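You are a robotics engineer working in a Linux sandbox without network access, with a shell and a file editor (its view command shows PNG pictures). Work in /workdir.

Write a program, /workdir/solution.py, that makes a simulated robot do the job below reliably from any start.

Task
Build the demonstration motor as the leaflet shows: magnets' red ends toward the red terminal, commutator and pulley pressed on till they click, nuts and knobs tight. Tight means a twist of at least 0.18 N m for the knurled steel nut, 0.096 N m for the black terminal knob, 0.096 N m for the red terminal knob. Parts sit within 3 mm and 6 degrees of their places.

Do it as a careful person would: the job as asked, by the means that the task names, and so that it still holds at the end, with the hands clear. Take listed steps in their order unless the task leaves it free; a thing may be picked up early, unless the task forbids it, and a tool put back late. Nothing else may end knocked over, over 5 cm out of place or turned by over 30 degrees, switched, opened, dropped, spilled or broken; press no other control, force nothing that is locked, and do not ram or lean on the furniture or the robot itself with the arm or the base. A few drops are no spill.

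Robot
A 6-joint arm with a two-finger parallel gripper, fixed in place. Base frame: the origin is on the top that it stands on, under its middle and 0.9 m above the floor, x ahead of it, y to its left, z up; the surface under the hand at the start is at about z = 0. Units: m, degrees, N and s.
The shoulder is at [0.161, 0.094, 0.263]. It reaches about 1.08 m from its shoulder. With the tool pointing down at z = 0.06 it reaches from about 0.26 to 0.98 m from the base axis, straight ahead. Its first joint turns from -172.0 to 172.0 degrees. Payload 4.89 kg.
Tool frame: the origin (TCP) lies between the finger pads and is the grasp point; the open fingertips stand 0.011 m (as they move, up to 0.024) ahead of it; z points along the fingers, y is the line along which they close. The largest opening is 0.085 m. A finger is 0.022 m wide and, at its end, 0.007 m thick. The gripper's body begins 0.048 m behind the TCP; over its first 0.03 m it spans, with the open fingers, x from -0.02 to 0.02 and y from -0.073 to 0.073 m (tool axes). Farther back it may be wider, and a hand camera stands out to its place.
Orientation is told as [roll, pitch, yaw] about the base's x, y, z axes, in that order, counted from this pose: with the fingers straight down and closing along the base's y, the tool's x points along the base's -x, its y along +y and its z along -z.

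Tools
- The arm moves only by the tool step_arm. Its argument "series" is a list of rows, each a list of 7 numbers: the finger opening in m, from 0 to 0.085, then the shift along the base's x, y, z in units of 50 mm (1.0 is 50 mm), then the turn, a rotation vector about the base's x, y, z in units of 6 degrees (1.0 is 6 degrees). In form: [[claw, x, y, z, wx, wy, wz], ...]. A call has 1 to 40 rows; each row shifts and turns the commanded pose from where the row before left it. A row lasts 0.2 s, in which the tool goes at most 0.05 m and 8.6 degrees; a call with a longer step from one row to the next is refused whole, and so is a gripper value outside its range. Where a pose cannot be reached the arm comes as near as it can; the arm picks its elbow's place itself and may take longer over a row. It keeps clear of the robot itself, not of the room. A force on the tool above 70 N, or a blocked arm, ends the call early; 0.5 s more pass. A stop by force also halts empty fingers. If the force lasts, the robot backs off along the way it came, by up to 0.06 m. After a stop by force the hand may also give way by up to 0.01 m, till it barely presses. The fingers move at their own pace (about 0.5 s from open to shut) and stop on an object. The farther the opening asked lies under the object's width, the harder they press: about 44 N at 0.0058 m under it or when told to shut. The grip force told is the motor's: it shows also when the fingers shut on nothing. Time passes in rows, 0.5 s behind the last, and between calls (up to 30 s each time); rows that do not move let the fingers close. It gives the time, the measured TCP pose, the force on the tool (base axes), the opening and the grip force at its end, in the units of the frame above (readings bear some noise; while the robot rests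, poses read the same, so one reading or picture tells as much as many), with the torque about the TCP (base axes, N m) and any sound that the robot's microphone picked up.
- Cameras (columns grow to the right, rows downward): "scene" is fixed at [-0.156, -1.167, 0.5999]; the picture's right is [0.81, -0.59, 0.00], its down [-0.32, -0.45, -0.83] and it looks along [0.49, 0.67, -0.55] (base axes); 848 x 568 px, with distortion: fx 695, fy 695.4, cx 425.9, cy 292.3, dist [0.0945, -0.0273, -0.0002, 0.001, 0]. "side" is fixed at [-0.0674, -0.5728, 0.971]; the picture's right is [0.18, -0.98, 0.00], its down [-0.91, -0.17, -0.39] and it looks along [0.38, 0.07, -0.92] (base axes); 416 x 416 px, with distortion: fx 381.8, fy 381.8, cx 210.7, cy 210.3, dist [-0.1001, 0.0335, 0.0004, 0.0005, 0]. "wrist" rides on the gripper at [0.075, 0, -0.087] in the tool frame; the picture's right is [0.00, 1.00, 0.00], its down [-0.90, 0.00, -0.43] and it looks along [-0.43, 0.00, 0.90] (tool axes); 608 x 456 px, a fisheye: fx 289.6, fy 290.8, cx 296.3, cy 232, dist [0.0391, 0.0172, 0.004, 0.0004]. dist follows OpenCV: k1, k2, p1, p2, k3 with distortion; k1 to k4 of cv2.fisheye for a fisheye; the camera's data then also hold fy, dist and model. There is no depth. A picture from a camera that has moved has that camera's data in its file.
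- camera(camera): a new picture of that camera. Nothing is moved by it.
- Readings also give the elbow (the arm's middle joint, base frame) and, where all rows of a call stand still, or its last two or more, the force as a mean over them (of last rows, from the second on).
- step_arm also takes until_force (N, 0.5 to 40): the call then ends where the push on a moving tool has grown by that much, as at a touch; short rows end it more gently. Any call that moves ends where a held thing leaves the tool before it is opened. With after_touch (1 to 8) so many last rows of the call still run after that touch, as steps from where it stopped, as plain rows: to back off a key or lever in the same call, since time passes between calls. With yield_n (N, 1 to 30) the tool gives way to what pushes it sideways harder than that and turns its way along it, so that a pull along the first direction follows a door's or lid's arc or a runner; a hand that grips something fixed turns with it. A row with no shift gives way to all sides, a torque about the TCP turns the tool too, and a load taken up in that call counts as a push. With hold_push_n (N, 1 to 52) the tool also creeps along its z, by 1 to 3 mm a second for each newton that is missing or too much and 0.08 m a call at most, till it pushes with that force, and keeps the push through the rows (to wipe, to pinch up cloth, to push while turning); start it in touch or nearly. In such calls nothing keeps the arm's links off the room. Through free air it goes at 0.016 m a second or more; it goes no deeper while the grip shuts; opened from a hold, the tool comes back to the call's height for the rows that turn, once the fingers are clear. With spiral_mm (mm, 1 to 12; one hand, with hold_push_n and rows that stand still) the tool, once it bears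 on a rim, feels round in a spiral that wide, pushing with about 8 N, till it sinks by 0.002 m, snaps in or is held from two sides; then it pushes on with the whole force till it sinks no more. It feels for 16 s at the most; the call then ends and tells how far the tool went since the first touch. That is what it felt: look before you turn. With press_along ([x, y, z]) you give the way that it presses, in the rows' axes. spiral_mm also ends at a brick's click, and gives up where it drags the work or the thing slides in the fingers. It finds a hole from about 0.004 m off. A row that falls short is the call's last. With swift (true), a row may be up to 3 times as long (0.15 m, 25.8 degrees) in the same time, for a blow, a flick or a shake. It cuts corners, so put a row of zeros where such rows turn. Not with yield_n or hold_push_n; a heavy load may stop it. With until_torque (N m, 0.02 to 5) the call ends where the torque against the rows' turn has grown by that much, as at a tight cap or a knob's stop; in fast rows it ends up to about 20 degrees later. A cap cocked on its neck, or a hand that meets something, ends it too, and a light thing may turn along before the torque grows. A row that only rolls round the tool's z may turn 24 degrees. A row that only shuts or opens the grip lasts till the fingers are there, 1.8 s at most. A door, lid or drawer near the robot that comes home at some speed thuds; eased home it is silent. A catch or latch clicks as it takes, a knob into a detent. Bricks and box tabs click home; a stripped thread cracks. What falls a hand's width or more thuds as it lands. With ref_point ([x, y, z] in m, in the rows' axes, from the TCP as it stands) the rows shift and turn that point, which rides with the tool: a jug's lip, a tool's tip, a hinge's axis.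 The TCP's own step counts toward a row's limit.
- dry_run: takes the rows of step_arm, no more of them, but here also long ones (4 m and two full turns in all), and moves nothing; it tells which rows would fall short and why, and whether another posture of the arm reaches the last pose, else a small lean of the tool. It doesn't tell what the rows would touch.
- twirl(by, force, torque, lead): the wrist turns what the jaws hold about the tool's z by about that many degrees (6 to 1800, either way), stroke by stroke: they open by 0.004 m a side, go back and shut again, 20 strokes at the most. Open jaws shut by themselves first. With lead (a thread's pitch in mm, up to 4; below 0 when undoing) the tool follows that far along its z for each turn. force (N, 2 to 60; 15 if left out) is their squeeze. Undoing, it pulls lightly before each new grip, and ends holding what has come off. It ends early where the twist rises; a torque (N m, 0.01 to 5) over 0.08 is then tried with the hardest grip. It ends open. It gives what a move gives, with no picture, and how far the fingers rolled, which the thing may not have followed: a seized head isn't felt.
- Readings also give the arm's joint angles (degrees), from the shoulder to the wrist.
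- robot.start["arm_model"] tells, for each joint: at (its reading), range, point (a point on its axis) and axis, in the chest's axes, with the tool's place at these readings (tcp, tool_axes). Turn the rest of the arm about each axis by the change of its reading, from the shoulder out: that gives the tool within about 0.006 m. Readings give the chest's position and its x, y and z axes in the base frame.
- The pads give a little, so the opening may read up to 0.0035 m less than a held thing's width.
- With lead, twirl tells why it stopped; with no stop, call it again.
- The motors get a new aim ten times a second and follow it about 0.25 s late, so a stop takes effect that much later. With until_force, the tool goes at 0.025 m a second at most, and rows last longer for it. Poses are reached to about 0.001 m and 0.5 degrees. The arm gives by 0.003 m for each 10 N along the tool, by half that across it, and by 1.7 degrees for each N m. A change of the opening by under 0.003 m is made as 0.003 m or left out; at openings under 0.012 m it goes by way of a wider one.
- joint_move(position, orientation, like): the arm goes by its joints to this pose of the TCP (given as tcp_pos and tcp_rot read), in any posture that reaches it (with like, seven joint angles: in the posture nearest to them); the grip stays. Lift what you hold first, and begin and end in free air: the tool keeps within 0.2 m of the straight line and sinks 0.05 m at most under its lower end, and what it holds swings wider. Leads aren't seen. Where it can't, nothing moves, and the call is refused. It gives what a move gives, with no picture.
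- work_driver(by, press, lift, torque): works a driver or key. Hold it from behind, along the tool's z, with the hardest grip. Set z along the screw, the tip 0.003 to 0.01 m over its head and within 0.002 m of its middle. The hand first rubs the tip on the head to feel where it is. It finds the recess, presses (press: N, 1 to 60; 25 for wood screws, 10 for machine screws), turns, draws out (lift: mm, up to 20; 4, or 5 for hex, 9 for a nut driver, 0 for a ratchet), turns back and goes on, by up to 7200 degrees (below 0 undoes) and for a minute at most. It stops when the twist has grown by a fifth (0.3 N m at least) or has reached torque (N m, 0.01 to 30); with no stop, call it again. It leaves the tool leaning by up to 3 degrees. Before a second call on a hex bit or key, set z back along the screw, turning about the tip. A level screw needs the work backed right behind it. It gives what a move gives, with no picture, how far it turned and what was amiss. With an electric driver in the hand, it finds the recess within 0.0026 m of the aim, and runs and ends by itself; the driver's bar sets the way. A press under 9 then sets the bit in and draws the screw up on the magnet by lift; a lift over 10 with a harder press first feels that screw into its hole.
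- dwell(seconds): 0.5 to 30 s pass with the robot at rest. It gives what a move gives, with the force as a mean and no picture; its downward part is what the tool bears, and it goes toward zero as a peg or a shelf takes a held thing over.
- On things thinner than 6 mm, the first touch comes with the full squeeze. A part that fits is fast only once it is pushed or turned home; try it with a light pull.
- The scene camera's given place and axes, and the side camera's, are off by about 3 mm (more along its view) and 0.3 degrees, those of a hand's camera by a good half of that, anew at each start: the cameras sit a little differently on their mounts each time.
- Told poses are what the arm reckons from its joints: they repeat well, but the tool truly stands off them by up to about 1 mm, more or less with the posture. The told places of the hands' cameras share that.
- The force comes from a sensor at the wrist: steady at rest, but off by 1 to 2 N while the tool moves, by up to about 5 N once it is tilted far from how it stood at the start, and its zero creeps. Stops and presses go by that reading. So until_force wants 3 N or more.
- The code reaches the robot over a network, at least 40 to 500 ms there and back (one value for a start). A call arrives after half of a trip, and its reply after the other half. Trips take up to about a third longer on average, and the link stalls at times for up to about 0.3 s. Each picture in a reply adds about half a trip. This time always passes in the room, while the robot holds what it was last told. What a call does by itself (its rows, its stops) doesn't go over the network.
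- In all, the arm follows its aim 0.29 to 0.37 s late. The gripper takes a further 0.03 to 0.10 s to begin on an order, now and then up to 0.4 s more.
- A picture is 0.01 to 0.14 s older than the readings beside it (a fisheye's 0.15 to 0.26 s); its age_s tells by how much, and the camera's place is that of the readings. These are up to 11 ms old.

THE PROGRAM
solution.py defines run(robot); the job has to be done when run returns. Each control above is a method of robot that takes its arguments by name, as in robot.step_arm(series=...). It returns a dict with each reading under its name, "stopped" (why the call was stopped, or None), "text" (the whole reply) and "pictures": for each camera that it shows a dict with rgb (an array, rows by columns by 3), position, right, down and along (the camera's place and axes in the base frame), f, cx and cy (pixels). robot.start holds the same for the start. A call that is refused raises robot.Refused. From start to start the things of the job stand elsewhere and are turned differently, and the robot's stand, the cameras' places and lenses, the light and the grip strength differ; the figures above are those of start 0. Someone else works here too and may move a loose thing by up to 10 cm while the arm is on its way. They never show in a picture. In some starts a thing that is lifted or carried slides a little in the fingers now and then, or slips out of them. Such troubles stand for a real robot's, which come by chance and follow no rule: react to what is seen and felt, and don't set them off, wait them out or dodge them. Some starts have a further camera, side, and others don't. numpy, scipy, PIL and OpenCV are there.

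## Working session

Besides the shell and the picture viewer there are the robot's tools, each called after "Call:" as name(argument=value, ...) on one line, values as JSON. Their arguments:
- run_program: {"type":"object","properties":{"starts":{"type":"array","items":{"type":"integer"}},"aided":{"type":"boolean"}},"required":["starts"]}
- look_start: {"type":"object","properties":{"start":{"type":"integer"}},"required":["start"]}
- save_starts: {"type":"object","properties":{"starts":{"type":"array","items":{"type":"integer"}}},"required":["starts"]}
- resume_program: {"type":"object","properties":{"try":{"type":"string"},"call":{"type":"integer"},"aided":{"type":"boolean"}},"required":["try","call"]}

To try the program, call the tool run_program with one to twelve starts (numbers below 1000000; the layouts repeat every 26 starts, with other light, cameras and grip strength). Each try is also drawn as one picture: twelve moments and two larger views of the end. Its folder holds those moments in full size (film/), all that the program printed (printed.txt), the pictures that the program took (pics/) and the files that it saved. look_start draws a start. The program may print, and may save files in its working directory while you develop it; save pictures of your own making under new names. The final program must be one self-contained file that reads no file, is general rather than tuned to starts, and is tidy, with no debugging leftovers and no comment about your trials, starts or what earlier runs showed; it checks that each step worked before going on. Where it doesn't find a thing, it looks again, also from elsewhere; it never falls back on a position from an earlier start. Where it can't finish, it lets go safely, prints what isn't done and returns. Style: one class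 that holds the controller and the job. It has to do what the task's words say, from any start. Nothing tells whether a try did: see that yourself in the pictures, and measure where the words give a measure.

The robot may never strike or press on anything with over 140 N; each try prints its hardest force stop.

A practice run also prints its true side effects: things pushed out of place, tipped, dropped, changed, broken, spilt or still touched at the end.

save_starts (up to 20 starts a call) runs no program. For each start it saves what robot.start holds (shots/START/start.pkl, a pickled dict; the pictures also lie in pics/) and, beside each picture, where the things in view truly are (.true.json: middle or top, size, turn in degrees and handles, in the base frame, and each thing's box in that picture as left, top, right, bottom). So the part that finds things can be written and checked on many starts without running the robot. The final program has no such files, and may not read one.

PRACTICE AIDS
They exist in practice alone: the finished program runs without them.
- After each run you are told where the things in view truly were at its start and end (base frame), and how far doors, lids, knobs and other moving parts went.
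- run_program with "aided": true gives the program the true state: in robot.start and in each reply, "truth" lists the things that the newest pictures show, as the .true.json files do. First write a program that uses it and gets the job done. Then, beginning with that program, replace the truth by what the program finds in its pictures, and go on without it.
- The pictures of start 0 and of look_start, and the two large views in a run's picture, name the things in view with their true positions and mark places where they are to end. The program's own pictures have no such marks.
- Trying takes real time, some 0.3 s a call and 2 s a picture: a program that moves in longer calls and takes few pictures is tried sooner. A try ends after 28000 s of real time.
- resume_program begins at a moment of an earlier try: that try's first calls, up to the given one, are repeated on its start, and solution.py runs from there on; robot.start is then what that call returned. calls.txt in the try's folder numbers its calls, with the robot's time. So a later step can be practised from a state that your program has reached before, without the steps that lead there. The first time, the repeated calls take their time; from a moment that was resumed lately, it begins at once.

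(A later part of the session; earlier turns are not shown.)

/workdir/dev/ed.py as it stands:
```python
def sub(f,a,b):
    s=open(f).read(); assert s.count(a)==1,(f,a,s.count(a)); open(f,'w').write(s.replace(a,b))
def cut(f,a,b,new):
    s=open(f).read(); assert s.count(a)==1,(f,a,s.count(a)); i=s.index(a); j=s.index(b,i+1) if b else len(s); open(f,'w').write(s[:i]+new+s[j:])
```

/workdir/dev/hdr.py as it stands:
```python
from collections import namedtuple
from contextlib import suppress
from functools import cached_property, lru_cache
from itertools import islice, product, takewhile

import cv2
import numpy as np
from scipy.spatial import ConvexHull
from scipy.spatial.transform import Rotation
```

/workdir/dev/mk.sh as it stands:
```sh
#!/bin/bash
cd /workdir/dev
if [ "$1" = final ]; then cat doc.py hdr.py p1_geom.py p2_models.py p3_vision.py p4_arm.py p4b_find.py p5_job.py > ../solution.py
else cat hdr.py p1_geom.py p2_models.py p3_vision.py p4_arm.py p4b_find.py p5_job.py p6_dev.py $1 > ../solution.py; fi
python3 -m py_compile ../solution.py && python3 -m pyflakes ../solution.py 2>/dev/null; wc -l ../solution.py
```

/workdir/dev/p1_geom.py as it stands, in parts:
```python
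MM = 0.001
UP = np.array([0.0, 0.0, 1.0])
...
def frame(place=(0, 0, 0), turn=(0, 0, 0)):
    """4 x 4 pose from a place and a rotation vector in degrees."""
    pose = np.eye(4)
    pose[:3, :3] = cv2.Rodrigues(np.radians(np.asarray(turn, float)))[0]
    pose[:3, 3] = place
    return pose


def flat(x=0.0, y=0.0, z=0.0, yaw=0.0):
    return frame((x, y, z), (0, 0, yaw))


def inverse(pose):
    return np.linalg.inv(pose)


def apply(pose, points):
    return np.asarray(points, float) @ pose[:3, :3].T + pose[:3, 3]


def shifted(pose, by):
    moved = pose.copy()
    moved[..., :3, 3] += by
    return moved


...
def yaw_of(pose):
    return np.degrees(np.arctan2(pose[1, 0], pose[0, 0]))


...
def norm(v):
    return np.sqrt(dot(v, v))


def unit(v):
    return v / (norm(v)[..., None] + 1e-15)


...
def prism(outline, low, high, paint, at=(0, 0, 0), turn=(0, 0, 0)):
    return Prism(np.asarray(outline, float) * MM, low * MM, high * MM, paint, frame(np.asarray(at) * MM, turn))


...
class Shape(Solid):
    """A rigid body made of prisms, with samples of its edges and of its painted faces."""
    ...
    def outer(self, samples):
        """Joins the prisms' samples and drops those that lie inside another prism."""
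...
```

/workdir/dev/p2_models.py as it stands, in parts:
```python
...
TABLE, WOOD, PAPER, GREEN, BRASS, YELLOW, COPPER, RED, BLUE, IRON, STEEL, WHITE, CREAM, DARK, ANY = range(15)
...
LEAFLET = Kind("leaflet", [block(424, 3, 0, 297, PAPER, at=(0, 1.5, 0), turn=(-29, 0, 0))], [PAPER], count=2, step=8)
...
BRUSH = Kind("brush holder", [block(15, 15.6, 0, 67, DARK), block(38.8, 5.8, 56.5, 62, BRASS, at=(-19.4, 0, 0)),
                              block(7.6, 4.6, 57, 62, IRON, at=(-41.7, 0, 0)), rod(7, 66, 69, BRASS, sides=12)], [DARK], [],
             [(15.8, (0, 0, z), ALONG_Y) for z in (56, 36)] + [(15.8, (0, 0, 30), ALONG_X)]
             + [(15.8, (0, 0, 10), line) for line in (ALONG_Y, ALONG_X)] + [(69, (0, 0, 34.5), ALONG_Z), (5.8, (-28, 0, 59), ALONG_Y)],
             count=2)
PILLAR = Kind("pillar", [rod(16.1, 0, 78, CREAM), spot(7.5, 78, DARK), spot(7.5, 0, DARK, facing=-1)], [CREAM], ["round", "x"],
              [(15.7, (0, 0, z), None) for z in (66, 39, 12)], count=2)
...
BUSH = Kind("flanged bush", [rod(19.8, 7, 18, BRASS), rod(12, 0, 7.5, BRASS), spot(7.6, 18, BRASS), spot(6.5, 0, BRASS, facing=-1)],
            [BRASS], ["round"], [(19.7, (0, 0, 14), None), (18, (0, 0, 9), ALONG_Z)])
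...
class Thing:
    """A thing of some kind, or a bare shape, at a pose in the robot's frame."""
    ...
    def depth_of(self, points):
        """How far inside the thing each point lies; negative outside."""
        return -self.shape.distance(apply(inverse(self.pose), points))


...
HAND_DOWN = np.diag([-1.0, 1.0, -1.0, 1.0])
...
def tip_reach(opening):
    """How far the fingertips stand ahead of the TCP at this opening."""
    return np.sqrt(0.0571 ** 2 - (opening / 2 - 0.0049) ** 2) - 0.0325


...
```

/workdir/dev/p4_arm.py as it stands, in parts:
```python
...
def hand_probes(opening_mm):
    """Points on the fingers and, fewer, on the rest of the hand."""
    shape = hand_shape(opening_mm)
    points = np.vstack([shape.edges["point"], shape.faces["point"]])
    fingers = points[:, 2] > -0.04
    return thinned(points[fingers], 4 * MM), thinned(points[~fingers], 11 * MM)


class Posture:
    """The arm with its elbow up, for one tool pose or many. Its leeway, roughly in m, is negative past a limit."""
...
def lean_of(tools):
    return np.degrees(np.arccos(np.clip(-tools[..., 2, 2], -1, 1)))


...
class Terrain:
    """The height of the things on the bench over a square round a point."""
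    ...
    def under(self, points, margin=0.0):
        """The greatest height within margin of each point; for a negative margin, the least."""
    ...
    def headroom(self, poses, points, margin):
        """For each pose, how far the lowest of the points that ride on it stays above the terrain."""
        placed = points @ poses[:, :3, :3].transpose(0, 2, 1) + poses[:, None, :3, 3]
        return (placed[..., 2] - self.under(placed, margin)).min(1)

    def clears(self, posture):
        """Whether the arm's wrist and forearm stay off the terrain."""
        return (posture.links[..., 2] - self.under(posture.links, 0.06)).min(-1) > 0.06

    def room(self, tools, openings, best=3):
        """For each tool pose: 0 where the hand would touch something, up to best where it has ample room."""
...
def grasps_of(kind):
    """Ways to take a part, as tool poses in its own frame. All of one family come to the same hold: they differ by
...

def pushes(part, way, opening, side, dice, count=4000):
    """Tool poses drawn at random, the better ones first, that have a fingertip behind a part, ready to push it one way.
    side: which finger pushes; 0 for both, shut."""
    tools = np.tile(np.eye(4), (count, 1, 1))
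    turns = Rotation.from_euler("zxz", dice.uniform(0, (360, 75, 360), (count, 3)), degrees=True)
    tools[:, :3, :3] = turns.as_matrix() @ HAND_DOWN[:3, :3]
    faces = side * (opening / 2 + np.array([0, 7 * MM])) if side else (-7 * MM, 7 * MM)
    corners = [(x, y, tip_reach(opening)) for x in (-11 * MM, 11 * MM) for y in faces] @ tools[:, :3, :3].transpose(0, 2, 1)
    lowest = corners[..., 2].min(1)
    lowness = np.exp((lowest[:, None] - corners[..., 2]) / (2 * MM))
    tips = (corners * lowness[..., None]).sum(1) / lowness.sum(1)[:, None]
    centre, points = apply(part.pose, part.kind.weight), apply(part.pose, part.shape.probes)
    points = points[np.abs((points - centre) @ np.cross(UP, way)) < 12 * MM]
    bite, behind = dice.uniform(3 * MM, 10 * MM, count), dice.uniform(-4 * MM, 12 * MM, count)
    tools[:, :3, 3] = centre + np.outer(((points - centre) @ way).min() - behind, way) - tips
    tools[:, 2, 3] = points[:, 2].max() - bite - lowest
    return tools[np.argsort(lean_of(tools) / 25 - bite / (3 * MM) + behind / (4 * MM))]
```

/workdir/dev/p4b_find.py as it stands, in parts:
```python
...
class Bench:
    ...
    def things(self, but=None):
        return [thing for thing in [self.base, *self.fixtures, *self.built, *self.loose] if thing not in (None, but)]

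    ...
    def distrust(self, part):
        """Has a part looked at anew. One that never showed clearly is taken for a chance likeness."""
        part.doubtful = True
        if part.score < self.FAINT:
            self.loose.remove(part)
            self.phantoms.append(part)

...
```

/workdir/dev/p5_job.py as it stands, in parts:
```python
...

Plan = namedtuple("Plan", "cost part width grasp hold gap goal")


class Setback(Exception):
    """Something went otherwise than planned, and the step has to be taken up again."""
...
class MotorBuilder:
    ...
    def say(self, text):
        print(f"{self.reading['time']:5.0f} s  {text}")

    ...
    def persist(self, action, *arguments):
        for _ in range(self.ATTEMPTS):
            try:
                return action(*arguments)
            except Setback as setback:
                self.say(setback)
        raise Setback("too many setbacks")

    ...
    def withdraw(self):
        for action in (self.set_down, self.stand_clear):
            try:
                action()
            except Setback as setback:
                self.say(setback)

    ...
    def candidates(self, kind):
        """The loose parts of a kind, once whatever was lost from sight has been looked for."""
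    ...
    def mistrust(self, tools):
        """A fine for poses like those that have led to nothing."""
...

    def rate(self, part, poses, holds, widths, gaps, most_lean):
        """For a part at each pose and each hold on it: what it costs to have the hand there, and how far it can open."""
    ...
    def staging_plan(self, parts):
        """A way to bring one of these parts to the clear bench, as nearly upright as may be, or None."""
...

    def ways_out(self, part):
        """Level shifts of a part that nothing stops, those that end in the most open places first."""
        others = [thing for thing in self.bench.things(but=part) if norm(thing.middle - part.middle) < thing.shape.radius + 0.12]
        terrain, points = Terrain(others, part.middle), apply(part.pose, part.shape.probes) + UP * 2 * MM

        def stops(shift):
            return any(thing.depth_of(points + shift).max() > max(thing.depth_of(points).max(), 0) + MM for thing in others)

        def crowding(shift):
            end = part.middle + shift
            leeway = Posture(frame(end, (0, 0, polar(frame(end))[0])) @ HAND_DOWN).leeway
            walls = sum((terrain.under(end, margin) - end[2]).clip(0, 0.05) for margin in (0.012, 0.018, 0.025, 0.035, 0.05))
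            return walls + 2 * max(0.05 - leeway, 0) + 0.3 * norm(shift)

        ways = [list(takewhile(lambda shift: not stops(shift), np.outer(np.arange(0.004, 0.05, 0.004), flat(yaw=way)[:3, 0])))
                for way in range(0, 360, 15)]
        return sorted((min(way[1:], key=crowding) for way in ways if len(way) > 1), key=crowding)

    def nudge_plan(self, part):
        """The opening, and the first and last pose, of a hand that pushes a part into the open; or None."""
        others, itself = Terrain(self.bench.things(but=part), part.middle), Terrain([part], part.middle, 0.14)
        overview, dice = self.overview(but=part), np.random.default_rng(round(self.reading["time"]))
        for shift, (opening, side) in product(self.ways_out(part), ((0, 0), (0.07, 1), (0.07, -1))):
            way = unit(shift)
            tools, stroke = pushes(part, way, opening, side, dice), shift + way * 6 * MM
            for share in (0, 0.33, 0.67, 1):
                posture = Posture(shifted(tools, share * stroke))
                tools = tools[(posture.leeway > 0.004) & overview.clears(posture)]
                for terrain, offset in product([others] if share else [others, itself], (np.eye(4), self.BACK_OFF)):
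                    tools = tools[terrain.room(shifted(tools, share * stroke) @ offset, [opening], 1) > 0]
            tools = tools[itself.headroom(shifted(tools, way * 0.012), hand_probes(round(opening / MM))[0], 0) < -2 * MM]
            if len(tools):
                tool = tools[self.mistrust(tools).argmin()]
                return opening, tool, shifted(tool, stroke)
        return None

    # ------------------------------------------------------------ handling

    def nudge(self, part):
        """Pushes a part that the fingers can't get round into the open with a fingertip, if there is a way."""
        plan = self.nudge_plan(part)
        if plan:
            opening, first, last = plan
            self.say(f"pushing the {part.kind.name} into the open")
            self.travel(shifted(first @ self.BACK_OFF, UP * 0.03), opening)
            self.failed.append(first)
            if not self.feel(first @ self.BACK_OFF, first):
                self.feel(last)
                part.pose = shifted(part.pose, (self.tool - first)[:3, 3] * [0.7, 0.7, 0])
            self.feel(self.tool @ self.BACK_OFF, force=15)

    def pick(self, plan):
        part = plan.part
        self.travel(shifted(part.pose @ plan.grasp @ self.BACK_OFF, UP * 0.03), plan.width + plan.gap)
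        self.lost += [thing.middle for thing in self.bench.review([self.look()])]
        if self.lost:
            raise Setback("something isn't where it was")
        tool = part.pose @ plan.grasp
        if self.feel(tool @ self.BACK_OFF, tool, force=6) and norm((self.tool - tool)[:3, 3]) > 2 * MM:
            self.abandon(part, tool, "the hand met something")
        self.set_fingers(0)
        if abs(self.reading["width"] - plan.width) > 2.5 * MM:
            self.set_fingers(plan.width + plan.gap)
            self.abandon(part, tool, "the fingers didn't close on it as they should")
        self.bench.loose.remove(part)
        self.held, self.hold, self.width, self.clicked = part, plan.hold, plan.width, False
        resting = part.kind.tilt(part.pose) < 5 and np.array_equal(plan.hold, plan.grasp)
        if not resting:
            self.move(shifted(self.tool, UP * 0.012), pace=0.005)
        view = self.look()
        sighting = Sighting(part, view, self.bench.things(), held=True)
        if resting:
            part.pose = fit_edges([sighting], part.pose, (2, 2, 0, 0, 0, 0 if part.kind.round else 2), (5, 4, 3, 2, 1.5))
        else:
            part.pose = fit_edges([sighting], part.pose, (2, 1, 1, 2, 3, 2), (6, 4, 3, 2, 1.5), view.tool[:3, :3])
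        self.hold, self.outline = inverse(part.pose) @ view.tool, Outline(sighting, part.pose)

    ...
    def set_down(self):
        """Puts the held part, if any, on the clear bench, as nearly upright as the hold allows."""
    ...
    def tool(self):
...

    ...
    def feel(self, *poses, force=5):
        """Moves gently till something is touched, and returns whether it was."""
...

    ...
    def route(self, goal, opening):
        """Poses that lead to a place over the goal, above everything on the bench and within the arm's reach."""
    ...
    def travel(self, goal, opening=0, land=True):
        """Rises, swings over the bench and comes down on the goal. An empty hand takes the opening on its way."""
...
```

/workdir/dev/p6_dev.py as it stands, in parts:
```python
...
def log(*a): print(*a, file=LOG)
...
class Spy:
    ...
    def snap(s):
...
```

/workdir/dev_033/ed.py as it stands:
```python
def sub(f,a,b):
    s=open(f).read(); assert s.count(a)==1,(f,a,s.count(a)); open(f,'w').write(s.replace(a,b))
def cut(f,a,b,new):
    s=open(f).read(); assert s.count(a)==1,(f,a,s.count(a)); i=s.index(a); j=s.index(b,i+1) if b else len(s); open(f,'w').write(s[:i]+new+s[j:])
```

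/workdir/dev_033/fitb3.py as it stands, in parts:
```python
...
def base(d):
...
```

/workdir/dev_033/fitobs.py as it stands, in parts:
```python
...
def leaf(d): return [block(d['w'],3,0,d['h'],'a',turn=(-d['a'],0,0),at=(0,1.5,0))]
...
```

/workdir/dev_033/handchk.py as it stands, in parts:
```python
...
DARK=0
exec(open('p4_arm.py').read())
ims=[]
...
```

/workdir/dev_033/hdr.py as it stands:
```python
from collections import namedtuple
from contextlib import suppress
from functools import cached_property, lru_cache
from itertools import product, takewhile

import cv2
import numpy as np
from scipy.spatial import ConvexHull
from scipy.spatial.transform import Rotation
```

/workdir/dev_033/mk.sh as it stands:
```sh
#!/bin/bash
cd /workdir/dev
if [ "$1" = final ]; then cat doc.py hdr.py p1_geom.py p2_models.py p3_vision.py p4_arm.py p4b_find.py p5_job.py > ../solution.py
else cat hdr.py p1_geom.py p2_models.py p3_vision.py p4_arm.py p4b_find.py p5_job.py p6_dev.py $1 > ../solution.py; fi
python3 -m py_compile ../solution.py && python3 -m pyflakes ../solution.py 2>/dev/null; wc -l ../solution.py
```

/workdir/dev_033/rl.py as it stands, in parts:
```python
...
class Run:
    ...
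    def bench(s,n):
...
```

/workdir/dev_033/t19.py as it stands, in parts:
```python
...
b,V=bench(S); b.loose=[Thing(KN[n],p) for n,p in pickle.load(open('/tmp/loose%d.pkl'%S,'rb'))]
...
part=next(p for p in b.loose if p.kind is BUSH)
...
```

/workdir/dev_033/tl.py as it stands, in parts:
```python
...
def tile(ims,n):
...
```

View /tmp/v.png

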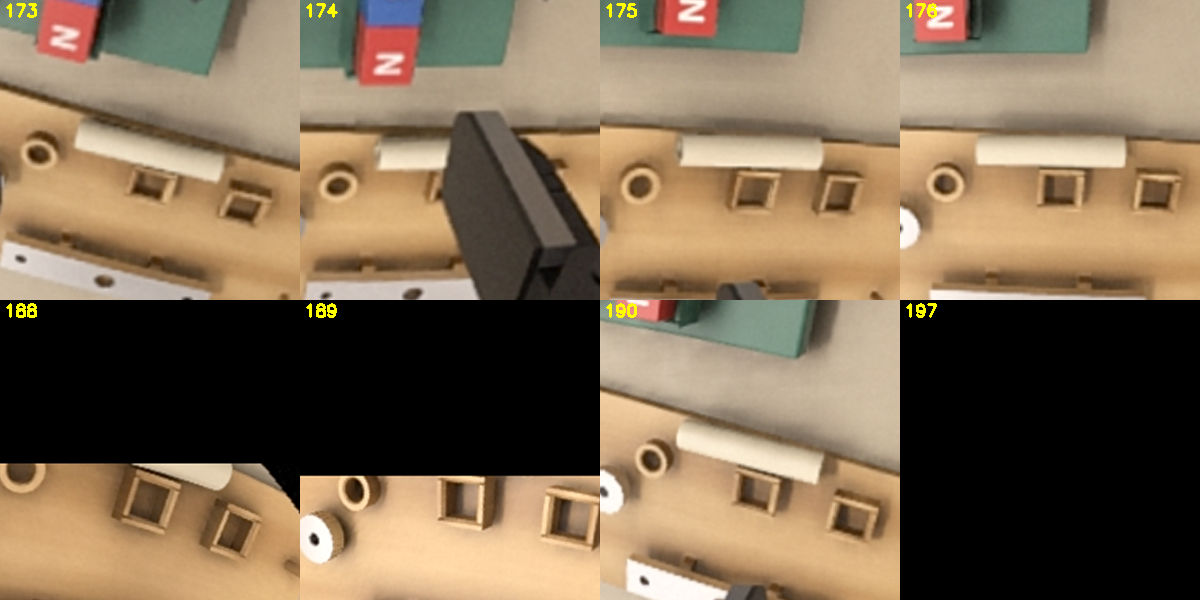

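```bash
cd /workdir/dev; cat > t31.py <<'E'
from t19 import *
from scipy.optimize import differential_evolution
B=b.base.pose; leaf=[t for t in b.fixtures if t.kind is LEAFLET][0]; print(apply(inverse(B),leaf.pose[:3,3])*1000, yaw_of(inverse(B)@leaf.pose))
wedge=Thing(Shape([prism([(0,0),(150,0),(150,260),(144,260)],-212,212,PAPER,turn=[120/3**.5]*3)],step=50),leaf.pose); print(wedge.shape.low,wedge.shape.high)
c=part.pose[:3,3]
def tool_of(h,lean,roll):
    T=flat(yaw=yaw_of(B)+h)@frame(turn=(0,-lean,0))@flat(yaw=roll)@HAND_DOWN; return T
def clear(T,op):
    f,r=hand_probes(op); P=Posture(T); pf,pr=apply(T,f),apply(T,r)
    return np.array([P.leeway, -wedge.depth_of(pf).max(), -wedge.depth_of(pr).max(), min(pf[:,2].min(),pr[:,2].min())+.002, -wedge.depth_of(P.links).max()-.05])
def pinch(x,op=28):
    T=tool_of(*x[:3]); T[:3,3]=c+[0,0,.0125]+T[:3,2]*(x[3]*MM-tip_reach(op*MM))+T[:3,0]*x[4]*MM+T[:3,1]*x[5]*MM; return T
r=differential_evolution(lambda x:-clear(pinch(x),28).min(),[(20,120),(10,80),(-180,180),(3,12),(-6,6),(-2,2)],seed=0,maxiter=120,popsize=15,polish=False); print('pinch',r.x,clear(pinch(r.x),28)*1000)
def top(x):
    T=tool_of(*x[:3]); pts=apply(T,[(a*.011,y*.007,tip_reach(0)) for a in(1,-1) for y in(1,-1)]); low=pts[pts[:,2].argmin()]; T[:3,3]=c+[0,0,.018]-low; return T
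r=differential_evolution(lambda x:-clear(top(x),0).min(),[(20,120),(10,80),(-180,180)],seed=0,maxiter=120,popsize=15,polish=False); print('top',r.x,clear(top(r.x),0)*1000)
for way in (240,270,300,330):
  for op,side in ((0,0),(30,1),(60,1)):
    w=B[:3,:3]@flat(yaw=way)[:3,0]
    def hook(x):
        T=tool_of(*x[:3]); ys=(op/2,op/2+7) if side else (-7,7); pts=apply(T,[(a*.011,y*MM,tip_reach(op*MM)) for a in(1,-1) for y in ys]); low=pts[pts[:,2].argmin()]; T[:3,3]=c+[0,0,.014]-w*(.011+x[3]*MM)-low; return T
    def f(x):
        T=hook(x); return -min(clear(T,op).min(), -part.depth_of(apply(T,hand_probes(op)[0])).max()+.003)
    r=differential_evolution(f,[(20,120),(10,80),(-180,180),(0,15)],seed=0,maxiter=60,popsize=12,polish=False); print('hook',way,op,r.x,clear(hook(r.x),op)*1000,-r.fun*1000)
E
python3 t31.py
```

```text
[ 28.06 202.6    0.  ] 0.8412348107996424
[-0.21 -0.   -0.  ] [0.21 0.15 0.26]
pinch [ 70.13  40.45 -69.89   3.    -5.99   2.  ] [ -0.52   5.17  -0.51  -0.52 116.31]
top [70.18 49.99 96.07] [  6.22   7.66   6.22  17.89 125.88]
hook 240 0 [ 66.07  50.9  109.77   4.4 ] [  2.06  12.     2.04  14.81 105.31] 2.029684235642687
hook 240 30 [ 66.49  54.26 106.55   3.56] [  1.13  11.03   1.14  14.19 102.98] 1.1229490861749203
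hook 240 60 [ 48.9   29.77 -42.11   0.14] [-5.16 11.7  -5.22 -5.22 89.9 ] -5.216924643570237
hook 270 0 [69.53 51.75 99.73  6.62] [  1.11   7.51   1.11  13.93 107.82] 1.1089532394931156
hook 270 30 [ 65.84  38.07 -59.11   0.03] [ -2.6    7.67  -2.6   -2.6  110.53] -2.6038137355320146
hook 270 60 [66.28 63.04 95.89  0.08] [-1.32  5.24 -1.31 12.36 96.46] -1.3670292665185777
hook 300 0 [ 75.52  53.76 -77.07   5.47] [ -0.69   2.7   -0.69  13.95 119.11] -0.6898196171747084
hook 300 30 [ 66.49  34.53 -66.28   0.01] [ -2.37   5.    -2.38  -2.39 110.54] -2.388630386997241
hook 300 60 [69.54 59.57 92.01  0.01] [ -0.82   2.74  -0.83  12.48 105.93] -0.828551867978089
hook 330 0 [ 75.2   44.87 -73.88   0.12] [ -0.75   2.12  -0.86  15.18 124.07] -0.8591723050656863
hook 330 30 [ 68.22  33.5  -66.96   0.01] [ -1.86   2.09  -1.92  -1.92 114.82] -1.9212041255030239
hook 330 60 [ 54.21  23.98 -55.4    0.08] [-5.31  2.11 -5.3  -5.32 93.74] -5.3201950836009475
```

```bash
cd /workdir/dev; python3 - <<'E'
from ed import *
s=open('p4_arm.py').read(); i=s.index('def pushes(')
s=s[:i]+'''def pushes(part, way, opening, side, on_top, dice):
    """Tool poses drawn at random, the better ones first, that have a fingertip behind a part, or just over its top,
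    ready to move it one way. side: which finger does it; 0 for both, shut."""
    count = 200000 if on_top else 4000
    tools = np.tile(np.eye(4), (count, 1, 1))
    turns = Rotation.from_euler("zxz", dice.uniform(0, (360, 75, 360), (count, 3)), degrees=True)
    tools[:, :3, :3] = turns.as_matrix() @ HAND_DOWN[:3, :3]
    faces = side * (opening / 2 + np.array([0, 7 * MM])) if side else (-7 * MM, 7 * MM)
    corners = [(x, y, tip_reach(opening)) for x in (-11 * MM, 11 * MM) for y in faces] @ tools[:, :3, :3].transpose(0, 2, 1)
    lowest = corners[..., 2].min(1)
    lowness = np.exp((lowest[:, None] - corners[..., 2]) / (2 * MM))
    tips = (corners * lowness[..., None]).sum(1) / lowness.sum(1)[:, None]
    centre, points = apply(part.pose, part.kind.weight), apply(part.pose, part.shape.probes)
    points = points[np.abs((points - centre) @ np.cross(UP, way)) < 12 * MM]
    bite, behind = dice.uniform(*[(-2, 3), (-2, 4)] if on_top else [(3, -4), (10, 12)], (count, 2)).T * MM
    back = 0 if on_top else ((points - centre) @ way).min()
    tools[:, :3, 3] = centre + np.outer(back - behind, way) - tips
    tools[:, 2, 3] = points[:, 2].max() - bite - lowest
    return tools[np.argsort(lean_of(tools) / 25 - bite / (3 * MM) + behind / (4 * MM))]
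'''
open('p4_arm.py','w').write(s)
s=open('p5_job.py').read(); i=s.index('    def nudge_plan('); j=s.index('    def pick(')
s=s[:i]+'''    def nudge_plan(self, part):
        """How a fingertip can push a part into the open, or else draw it there by its top; or None."""
        others, itself = Terrain(self.bench.things(but=part), part.middle), Terrain([part], part.middle, 0.14)
        overview, dice = self.overview(but=part), np.random.default_rng(round(self.reading["time"]))
        ways = self.ways_out(part)
        for shift, (opening, side, on_top) in [*product(ways, ((0, 0, False), (0.07, 1, False), (0.07, -1, False))),
                                               *product(ways, [(0, 0, True)])]:
            way = unit(shift)
            tools, stroke = pushes(part, way, opening, side, on_top, dice), shift + way * 6 * MM
            for share in (0, 0.33, 0.67, 1):
                posture = Posture(shifted(tools, share * stroke))
                tools = tools[(posture.leeway > 0.003) & overview.clears(posture)][:3000]
                for terrain, offset in product([others] if share else [others, itself], (np.eye(4), self.BACK_OFF)):
                    tools = tools[terrain.room(shifted(tools, share * stroke) @ offset, [opening], 1) > 0]
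            engaged = shifted(tools, 0.012 * (-UP if on_top else way))
            tools = tools[itself.headroom(engaged, hand_probes(round(opening / MM))[0], 0) < -2 * MM]
            if len(tools):
                return Nudge(opening, tools[self.mistrust(tools).argmin()], stroke, on_top)
        return None

    # ------------------------------------------------------------ handling

    def nudge(self, part):
        """Moves a part that the fingers can't get round into the open with a fingertip, if there is a way."""
        plan = self.nudge_plan(part)
        if plan:
            self.say(f"pushing the {part.kind.name} into the open")
            self.travel(shifted(plan.tool @ self.BACK_OFF, UP * 0.03), plan.opening)
            self.failed.append(plan.tool)
            if not self.feel(plan.tool @ self.BACK_OFF, plan.tool):
                if plan.on_top:
                    self.feel(shifted(plan.tool, -UP * 8 * MM))
                self.feel(shifted(self.tool, plan.stroke), force=12 if plan.on_top else 5)
                part.pose = shifted(part.pose, (self.tool - plan.tool)[:3, 3] * [0.7, 0.7, 0])
            self.feel(self.tool @ self.BACK_OFF, force=15)

'''+s[j:]
s=s.replace('''Plan = namedtuple("Plan", "cost part width grasp hold gap goal")
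''','''Plan = namedtuple("Plan", "cost part width grasp hold gap goal")
Nudge = namedtuple("Nudge", "opening tool stroke on_top")
''')
open('p5_job.py','w').write(s)
E
cat > t32.py <<'E'
from t19 import *
B=b.base.pose; P0=part.pose.copy()
print([(B[:3,:3].T@w*1000).round()[:2].tolist() for w in M.ways_out(part)])
for k in range(4):
    t0=time.time(); M.reading['time']=k*7; p=M.staging_plan([part])
    if p: print('staging',p.cost); break
    p=M.nudge_plan(part); print(p and (p.opening,p.on_top,lean_of(p.tool),B[:3,:3].T@p.stroke*1000,Posture(p.tool).leeway,Posture(p.tool).roll),time.time()-t0)
    if p:
        M.reaches=lambda poses:True
        try: r=M.route(shifted(p.tool @ M.BACK_OFF, UP * 0.03),p.opening); print(' route',len(r),(r[-1]-p.tool@M.BACK_OFF)[:3,3]*1000)
        except NoWay: print('noway')
        part.pose=shifted(part.pose,p.stroke*.85)
E
python3 t32.py
```

```text
[[18.0, -31.0], [17.0, -17.0], [17.0, -10.0], [19.0, -5.0], [20.0, -0.0], [12.0, -46.0], [19.0, 5.0], [17.0, 10.0], [17.0, 17.0], [2.0, 8.0], [16.0, 28.0], [-8.0, -31.0], [-0.0, -48.0], [-8.0, -14.0], [-8.0, -8.0], [-7.0, -4.0], [-8.0, -2.0], [-8.0, 0.0], [-8.0, 2.0], [-7.0, 4.0], [-8.0, 8.0], [-4.0, 7.0], [-2.0, 8.0], [0.0, 8.0]]
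None 17.669525623321533
(0, False, np.float64(48.65190297425515), array([-7.  , 12.13,  0.  ]), np.float64(0.007129136225889399), np.float64(-153.15145890159545)) 1.3929755687713623
 route 19 [-0.  0. 30.]
None 16.399600505828857
None 16.556870222091675
```

```bash
cd /workdir/dev; cat > t33.py <<'E'
from t19 import *
B=b.base.pose
others, itself = Terrain(b.things(but=part), part.middle), Terrain([part], part.middle, 0.14); overview=M.overview(but=part); dice=np.random.default_rng(0)
for a in (255,270,285,300):
    way=B[:3,:3]@flat(yaw=a)[:3,0]; tools=pushes(part,way,0,0,True,dice); n=[]
    for share in (0,.33,.67,1):
        st=way*.054*share; posture=Posture(shifted(tools,st)); n.append(('lee',int((posture.leeway>.003).sum()))); tools=tools[(posture.leeway>.003)&overview.clears(posture)]; n.append(len(tools))
        for terrain,offset in product([others] if share else [others,itself],(np.eye(4),M.BACK_OFF)):
            tools=tools[terrain.room(shifted(tools,st)@offset,[0],1)>0]; n.append(len(tools))
    print(a,n,len(tools),[int(x) for x in lean_of(tools[:5])])
E
python3 t33.py
```

```text
255 [('lee', 23926), 4144, 0, 0, 0, 0, ('lee', 0), 0, 0, 0, ('lee', 0), 0, 0, 0, ('lee', 0), 0, 0, 0] 0 []
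270 [('lee', 24246), 4248, 1, 1, 0, 0, ('lee', 0), 0, 0, 0, ('lee', 0), 0, 0, 0, ('lee', 0), 0, 0, 0] 0 []
285 [('lee', 24471), 4428, 0, 0, 0, 0, ('lee', 0), 0, 0, 0, ('lee', 0), 0, 0, 0, ('lee', 0), 0, 0, 0] 0 []
300 [('lee', 24909), 4567, 0, 0, 0, 0, ('lee', 0), 0, 0, 0, ('lee', 0), 0, 0, 0, ('lee', 0), 0, 0, 0] 0 []
```

```bash
cd /workdir/dev; python3 - <<'E'
from ed import *
s=open('p5_job.py').read(); i=s.index('    def nudge_plan('); j=s.index('    def pick(')
s=s[:i]+'''    def nudge_plan(self, part):
        """How a fingertip can push a part into the open, or else draw it there by its top; or None."""
        others, itself = Terrain(self.bench.things(but=part), part.middle), Terrain([part], part.middle, 0.14)
        overview, dice = self.overview(but=part), np.random.default_rng(round(self.reading["time"]))
        ways = self.ways_out(part)
        for shift, (opening, side, on_top) in [*product(ways, ((0, 0, False), (0.07, 1, False), (0.07, -1, False))),
                                               *product(ways, [(0, 0, True)])]:
            way = unit(shift)
            tools, stroke = pushes(part, way, opening, side, on_top, dice), shift + way * 6 * MM
            for share in (0, 0.33, 0.67, 1):
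                posture = Posture(shifted(tools, share * stroke))
                tools = tools[(posture.leeway > 0.003) & overview.clears(posture)]
                offsets = [np.eye(4)] + [self.BACK_OFF] * (share == 1 or not on_top)
                for terrain, offset in product([others] if share else [others, itself], offsets):
                    tools = tools[terrain.room(shifted(tools, share * stroke) @ offset, [opening], 1) > 0]
            engaged = shifted(tools, 0.012 * (-UP if on_top else way))
            tools = tools[itself.headroom(engaged, hand_probes(round(opening / MM))[0], 0) < -2 * MM]
            if len(tools):
                return Nudge(opening, tools[self.mistrust(tools).argmin()], stroke, on_top)
        return None

    # ------------------------------------------------------------ handling

    def nudge(self, part):
        """Moves a part that the fingers can't get round into the open with a fingertip, if there is a way."""
        plan = self.nudge_plan(part)
        if not plan:
            return
        self.say(f"moving the {part.kind.name} into the open with a fingertip")
        end = shifted(plan.tool, plan.stroke)
        entry = end if plan.on_top else plan.tool
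        self.travel(shifted(entry @ self.BACK_OFF, UP * 0.03), plan.opening)
        self.failed.append(plan.tool)
        if not self.feel(entry @ self.BACK_OFF, entry):
            if plan.on_top and not self.feel(plan.tool):
                self.feel(shifted(plan.tool, -UP * 8 * MM))
            self.feel(shifted(self.tool, (end - self.tool)[:3, 3] * [1, 1, 0]), force=12 if plan.on_top else 5)
            part.pose = shifted(part.pose, (self.tool - plan.tool)[:3, 3] * [0.7, 0.7, 0])
        self.feel(self.tool @ self.BACK_OFF, force=15)

'''+s[j:]
open('p5_job.py','w').write(s)
sub('p5_job.py','''        return sorted((min(way[1:], key=crowding) for way in ways if len(way) > 1), key=crowding)
''','''        shifts = sorted((min(way[1:], key=crowding) for way in ways if len(way) > 1), key=crowding)
        return [shift for shift in shifts if crowding(shift) < crowding(0 * UP) + 0.005]
''')
sub('p5_job.py','''"""Level shifts of a part that nothing stops, those that end in the most open places first."""''','''"""Level shifts of a part that nothing stops and that do it good, those that end in the most open places first."""''')
E
sed -i 's/r=M.route(shifted(p.tool @ M.BACK_OFF, UP \* 0.03),p.opening); print(. route.,len(r),(r\[-1\]-p.tool@M.BACK_OFF)\[:3,3\]\*1000)/g=shifted(shifted(p.tool,p.stroke*p.on_top) @ M.BACK_OFF, UP * 0.03); r=M.route(g,p.opening); print(" route",len(r),(r[-1]-g)[:3,3]*1000)/' t32.py; python3 t32.py; python3 - <<'E'
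from t19 import *
print([round(float(x),3) for x in [0]])
E
```

```text
[[18.0, -31.0], [17.0, -17.0], [17.0, -10.0], [19.0, -5.0], [20.0, -0.0], [12.0, -46.0], [19.0, 5.0], [17.0, 10.0], [17.0, 17.0], [2.0, 8.0], [16.0, 28.0], [-8.0, -31.0], [-0.0, -48.0], [-8.0, -14.0], [-8.0, -8.0], [-7.0, -4.0], [-8.0, -2.0], [-8.0, 0.0], [-8.0, 2.0], [-7.0, 4.0], [-8.0, 8.0], [-4.0, 7.0]]
None 17.963974237442017
(0, False, np.float64(48.65190297425515), array([-7.  , 12.13,  0.  ]), np.float64(0.007129136225889399), np.float64(-153.15145890159545)) 1.5082166194915771
 route 19 [-0.  0.  0.]
None 10.459409952163696
None 10.06235122680664
[0.0]
```

```bash
cd /workdir/dev; cat > t33.py <<'E'
from t19 import *
B=b.base.pose
others, itself = Terrain(b.things(but=part), part.middle), Terrain([part], part.middle, 0.14); overview=M.overview(but=part); dice=np.random.default_rng(0)
way=B[:3,:3]@flat(yaw=285)[:3,0]; tools=np.vstack([(lambda t:t[(Posture(t).leeway>.003)&overview.clears(Posture(t))])(pushes(part,way,0,0,True,dice)) for _ in range(4)])
f,r=hand_probes(0)
for m in (0,1,2,3,4,5,6):
    ok=(others.headroom(tools,r,m*MM)>MM)&(others.headroom(tools,f,m*MM)>MM); print(m,ok.sum(),(ok&(itself.room(tools,[0],1)>0)).sum())
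ok=(others.headroom(tools,r,2*MM)>MM)
for T in tools[ok][:12]:
    l=inverse(B)@T; p=apply(T,r); h=p[:,2]-others.under(p,6*MM); print('head %.0f lean %.0f roll %.0f lee %.1f'%(np.degrees(np.arctan2(l[1,2],l[0,2])),lean_of(T),Posture(T).roll,Posture(T).leeway*1000),r[h.argmin()]*1000,apply(inverse(B),p[h.argmin()])*1000,[ '%.0f'%(others.headroom(shifted(T,B[:3,:3]@flat(yaw=a)[:3,0]*d)[None],r,2*MM)[0]*1000) for a in (270,285,300) for d in (.02,.04)],'%.0f'%(Posture(shifted(T,way*.06)).leeway*1000))
E
python3 t33.py
```

```text
0 79 1
1 50 0
2 24 0
3 13 0
4 0 0
5 0 0
6 0 0
head 73 lean 48 roll 30 lee 3.7 [ 20.     3.27 -42.85] [244.45 253.72  71.9 ] ['36', '36', '36', '36', '36', '36'] 9
head 74 lean 53 roll -149 lee 4.4 [-20.   -16.36 -43.26] [244.22 256.85  78.19] ['28', '28', '28', '28', '28', '28'] 9
head 74 lean 52 roll -152 lee 3.7 [-20.   -16.36 -43.26] [244.61 258.35  78.65] ['30', '30', '30', '30', '30', '30'] 9
head 72 lean 48 roll -157 lee 3.1 [-20.   -16.36 -43.26] [244.79 261.38  80.32] ['36', '36', '36', '36', '36', '36'] 8
head 73 lean 48 roll 27 lee 3.1 [ 20.    16.36 -43.26] [245.17 261.75  81.04] ['35', '35', '35', '35', '35', '35'] 8
head 72 lean 50 roll -151 lee 5.4 [-20.   -16.36 -43.26] [244.51 259.9   79.83] ['33', '33', '33', '33', '33', '33'] 11
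head 72 lean 48 roll 27 lee 3.6 [ 20.     3.27 -42.85] [244.92 253.69  71.13] ['35', '35', '35', '35', '35', '35'] 9
head 74 lean 52 roll -149 lee 4.5 [-20.   -16.36 -43.26] [244.5  258.06  79.09] ['30', '30', '30', '30', '30', '30'] 10
head 72 lean 51 roll -154 lee 5.5 [-20.   -16.36 -43.26] [243.94 259.61  78.82] ['25', '32', '32', '32', '32', '32'] 11
head 72 lean 52 roll -150 lee 6.3 [-20.   -16.36 -43.26] [243.77 258.2   78.21] ['27', '30', '30', '30', '30', '30'] 12
head 72 lean 48 roll 23 lee 3.4 [ 20.    16.36 -43.26] [244.62 261.6   80.25] ['33', '36', '36', '36', '36', '36'] 9
head 74 lean 51 roll 28 lee 3.3 [ 20.    16.36 -43.26] [245.04 257.93  79.15] ['31', '31', '31', '31', '31', '31'] 8
```

```bash
cd /workdir/dev; python3 - <<'E'
from ed import *
sub('p4_arm.py','''    bite, behind = dice.uniform(*[(-2, 3), (-2, 4)] if on_top else [(3, -4), (10, 12)], (count, 2)).T * MM
    back = 0 if on_top else ((points - centre) @ way).min()
    tools[:, :3, 3] = centre + np.outer(back - behind, way) - tips
''','''    bite, behind, aside = dice.uniform(*[(-4, 0, -4), (-3, 4, 4)] if on_top else [(3, -4, 0), (10, 12, 0)], (count, 3)).T * MM
    back = 0 if on_top else ((points - centre) @ way).min()
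    tools[:, :3, 3] = centre + np.outer(back - behind, way) + np.outer(aside, np.cross(UP, way)) - tips
''')
sub('p4_arm.py','''- bite / (3 * MM) + behind / (4 * MM))]''','''- bite / (3 * MM) + (behind + np.abs(aside)) / (4 * MM))]''')
s=open('p5_job.py').read(); i=s.index('    def ways_out('); j=s.index('    def nudge_plan(')
s=s[:i]+'''    def ways_out(self, part):
        """Level shifts of a part that nothing stops: first those after which it can be taken, and that end in the open."""
        others = [thing for thing in self.bench.things(but=part) if norm(thing.middle - part.middle) < thing.shape.radius + 0.15]
        terrain, points = Terrain(others, part.middle), apply(part.pose, part.shape.probes) + UP * 2 * MM

        def stops(shift):
            return any(thing.depth_of(points + shift).max() > max(thing.depth_of(points).max(), 0) + MM for thing in others)

        def crowding(shift):
            end = part.middle + shift
            walls = sum((terrain.under(end, margin) - end[2]).clip(0, 0.05) for margin in (0.012, 0.018, 0.025, 0.035, 0.05))
            return 100 * walls + 30 * norm(shift)

        ways = [list(takewhile(lambda shift: not stops(shift), np.outer(np.arange(0.004, 0.082, 0.004), flat(yaw=way)[:3, 0])))
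                for way in range(0, 360, 15)]
        shifts = [shift for way in ways if len(way) > 1 for shift in (min(way[1:], key=crowding), way[-1])]
        grasps = grasps_of(part.kind)
        picks = self.rate(part, [shifted(part.pose, shift) for shift in shifts], grasps.tool, grasps.width, self.PICK_GAPS, 70)[0]
        costs = (picks + grasps.cost).min(1).clip(max=30) + [crowding(shift) for shift in shifts]
        return [shifts[k] for k in np.argsort(costs)[:24]]

'''+s[j:]
s=s.replace('''        for shift, (opening, side, on_top) in [*product(ways, ((0, 0, False), (0.07, 1, False), (0.07, -1, False))),
                                               *product(ways, [(0, 0, True)])]:
''','''        for shift, (opening, side, on_top) in product(ways, ((0, 0, False), (0.07, 1, False), (0.07, -1, False), (0, 0, True))):
''').replace('''        ways = self.ways_out(part)
        for shift, (opening, side, on_top) in product(ways, ((0''','''        fingers = (0, 0, False), (0.07, 1, False), (0.07, -1, False), (0, 0, True)
        for shift, (opening, side, on_top) in product(self.ways_out(part), fingers):#''')
import re
s=re.sub(r'fingers\):#.*\n','fingers):\n',s)
open('p5_job.py','w').write(s)
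E
python3 t32.py; cat tnudge.py
```

```text
[[21.0, -77.0], [40.0, -69.0], [18.0, -66.0], [57.0, -57.0], [-0.0, -80.0], [-0.0, -80.0], [17.0, 10.0], [17.0, -10.0], [19.0, -5.0], [20.0, -0.0], [19.0, 5.0], [17.0, 17.0], [17.0, -17.0], [16.0, 28.0], [18.0, -31.0], [16.0, 58.0], [69.0, 40.0], [77.0, 21.0], [77.0, -21.0], [80.0, -0.0], [69.0, -40.0], [21.0, 77.0], [40.0, 69.0], [57.0, 57.0]]
(0, True, np.float64(48.962785228331875), array([ 19.14, -71.48,   0.  ]), np.float64(0.003288601339349273), np.float64(-152.75913056672246)) 5.563181161880493
 route 19 [-0.  0.  0.]
staging 13.480888479837231
from tdrop import *
for run,k,P,c in pickle.load(open('/tmp/drop_%s.pkl'%sys.argv[1],'rb')):
    if c: continue
    M,part=setup(run,k,P); t0=time.time(); out='%s %s t%.0f:'%(part.kind.name,(apply(inverse(M.bench.base.pose),part.middle)*1000).round(),tilt_of(P))
    for n in range(3):
        p=M.nudge_plan(part)
        if not p: out+=' NO NUDGE (%d ways)'%len(M.ways_out(part)); break
        sh=(p[2]-p[1])[:3,3]; sh-=unit(sh)*.006; part.pose=shifted(part.pose,sh); M.reading['time']+=10
        out+=' [open %.0f lean %.0f by %s]'%(p[0]*1000,lean_of(p[1]),(M.bench.base.pose[:3,:3].T@sh*1000).round()[:2]); q=M.staging_plan([part])
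        if q: out+=' plan %.0f'%q.cost; break
    print(out,'%.0fs'%(time.time()-t0),flush=True)
```

```bash
cd /workdir/dev; sed -i 's/sh=(p\[2\]-p\[1\])\[:3,3\]; sh-=unit(sh)\*.006/sh=p.stroke-unit(p.stroke)*.006/; s/\[open %.0f lean/[%s open %.0f lean/; s/%(p\[0\]\*1000,lean_of/%("top"*p.on_top,p[0]*1000,lean_of/' tnudge.py; (python3 tdrop.py 034_start1 1 6; python3 tnudge.py 034_start1) > /tmp/a.txt 2>&1 & (python3 tdrop.py 034_start20 2 6; python3 tnudge.py 034_start20) > /tmp/b.txt 2>&1; wait; cat /tmp/a.txt /tmp/b.txt | cut -c1-220
```

```text
bearing cup [5, 14, 15, 11, 15, 4]
first pole shoe [10, 4, 10, 12, 13, 12]
first magnet [6, 16, 10, 12, 4, 12]
rotor [5, 5, 9, 6, 6, 5]
commutator [14, 13, 15, None, 6, 11]
second brush holder [14, 11, None, 12, 7, None]
first pillar [10, 10, 10, 10, 11, 9]
bridge [7, 10, 12, 7, 9, 7]
flanged bush [None, 8, None, 15, 15, 11]
first nut [16, 11, 14, 9, None, 13]
pulley [5, 12, 15, 5, 4, 6]
black knob [3, None, 16, 9, None, 11]
bearing cup [13, 15, 10, 13, 12, 1]
first pole shoe [16, 13, 14, 12, 11, 11]
first magnet [12, 15, 10, 10, 10, 11]
rotor [8, 9, 5, 5, 8, 7]
commutator [11, None, 9, 16, 15, None]
second brush holder [5, 10, 9, 10, 7, 12]
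first pillar [13, 12, 15, 9, 11, 10]
bridge [16, 12, 3, 3, 10, 10]
flanged bush [8, 6, 13, 16, None, 15]
first nut [15, 14, 1, 11, 4, None]
pulley [5, 3, 12, 1, 9, 15]
black knob [9, 12, 14, None, None, 12]
bash: 10948 Killed                     ( python3 tdrop.py 034_start20 2 6; python3 tnudge.py 034_start20 ) > /tmp/b.txt 2>&1
```

```bash
cd /workdir/dev; free -m; python3 - <<'E'
from ed import *
sub('p5_job.py','''                tools = tools[(posture.leeway > 0.003) & overview.clears(posture)]
''','''                tools = tools[(posture.leeway > 0.003) & overview.clears(posture)][:5000]
''')
E
/usr/bin/time -f %MKB python3 t32.py | tail -4; (/usr/bin/time -f %MKB python3 tnudge.py 034_start1) > /tmp/a.txt 2>&1 & ( python3 tnudge.py 034_start20) > /tmp/b.txt 2>&1; wait; cat /tmp/a.txt /tmp/b.txt | cut -c1-220
```

```text
               total        used        free      shared  buff/cache   available
Mem:            3984         223        3860          13          49        3761
Swap:              0           0           0
bash: line 310: /usr/bin/time: No such file or directory
commutator [  5. -24.  31.] t90: NO NUDGE (24 ways) 55s
commutator [-63. -38.  28.] t0: [top open 0 lean 0 by [-17. -62.]] plan 1 47s
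flanged bush [79. 25. 29.] t180: [ open 70 lean 16 by [70. 19.]] plan 15 40s
knurled nut [-48.  31.  27.] t0: [top open 0 lean 9 by [-20.  35.]] plan 1 53s
black knob [ -8. -26.  29.] t0: NO NUDGE (24 ways) 67s
black knob [-56.  28.  30.] t90: [top open 0 lean 8 by [-10.  39.]] plan 16 23s
bash: /usr/bin/time: No such file or directory
```

```bash
cd /workdir/dev; echo 'import resource; print(resource.getrusage(0).ru_maxrss/1000,"MB")' >> t32.py; python3 t32.py | tail -4; cat > x7.py <<'E'
_run = run
def run(robot):
    import os
    if not os.getcwd().endswith(("start15", "start41")): return _run(robot)
    spy = Spy(robot); M = spy.M = MotorBuilder(spy)
    M.persist(M.take_stock)
    M.todo = [s for s in M.steps if s.kind in (PILLAR, BRUSH)]
    def fetch():
        parts = M.candidates(BUSH); plan = M.staging_plan(parts)
        if plan: M.pick(plan); M.set_down(); M.say("FETCHED"); return
        for part in parts: M.bench.distrust(part); M.nudge(part)
        raise Setback("no way")
    try:
        while M.todo: M.persist(M.advance)
        M.persist(fetch)
    except Exception: log(traceback.format_exc()); print(traceback.format_exc()[-900:])
    M.withdraw(); spy.snap()
E
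./mk.sh x7.py
```

```text
(0, True, np.float64(48.962785228331875), array([ 19.14, -71.48,   0.  ]), np.float64(0.003288601339349273), np.float64(-152.75913056672246)) 6.48489785194397
 route 19 [-0.  0.  0.]
staging 13.480888479837231
690.456 MB
2277 ../solution.py
```

```bash
cd /workdir/dev; python3 - <<'E'
from ed import *
sub('p4_arm.py','count = 200000 if on_top else 4000','count = 50000 if on_top else 4000')
sub('p5_job.py','fingers = (0, 0, False), (0.07, 1, False), (0.07, -1, False), (0, 0, True)','fingers = [(0, 0, False), (0.07, 1, False), (0.07, -1, False)] + [(0, 0, True)] * 4')
sub('p5_job.py','overview.clears(posture)][:5000]','overview.clears(posture)][:2000 if on_top else None]')
E
python3 t32.py | tail -4; ./mk.sh x7.py
```

```text
(0, True, np.float64(49.30404238851787), array([ 22.25, -83.07,   0.  ]), np.float64(0.004602783651048492), np.float64(-154.0422852293177)) 4.430283784866333
 route 19 [ 0. -0.  0.]
staging 9.25974955523273
381.516 MB
2277 ../solution.py
```

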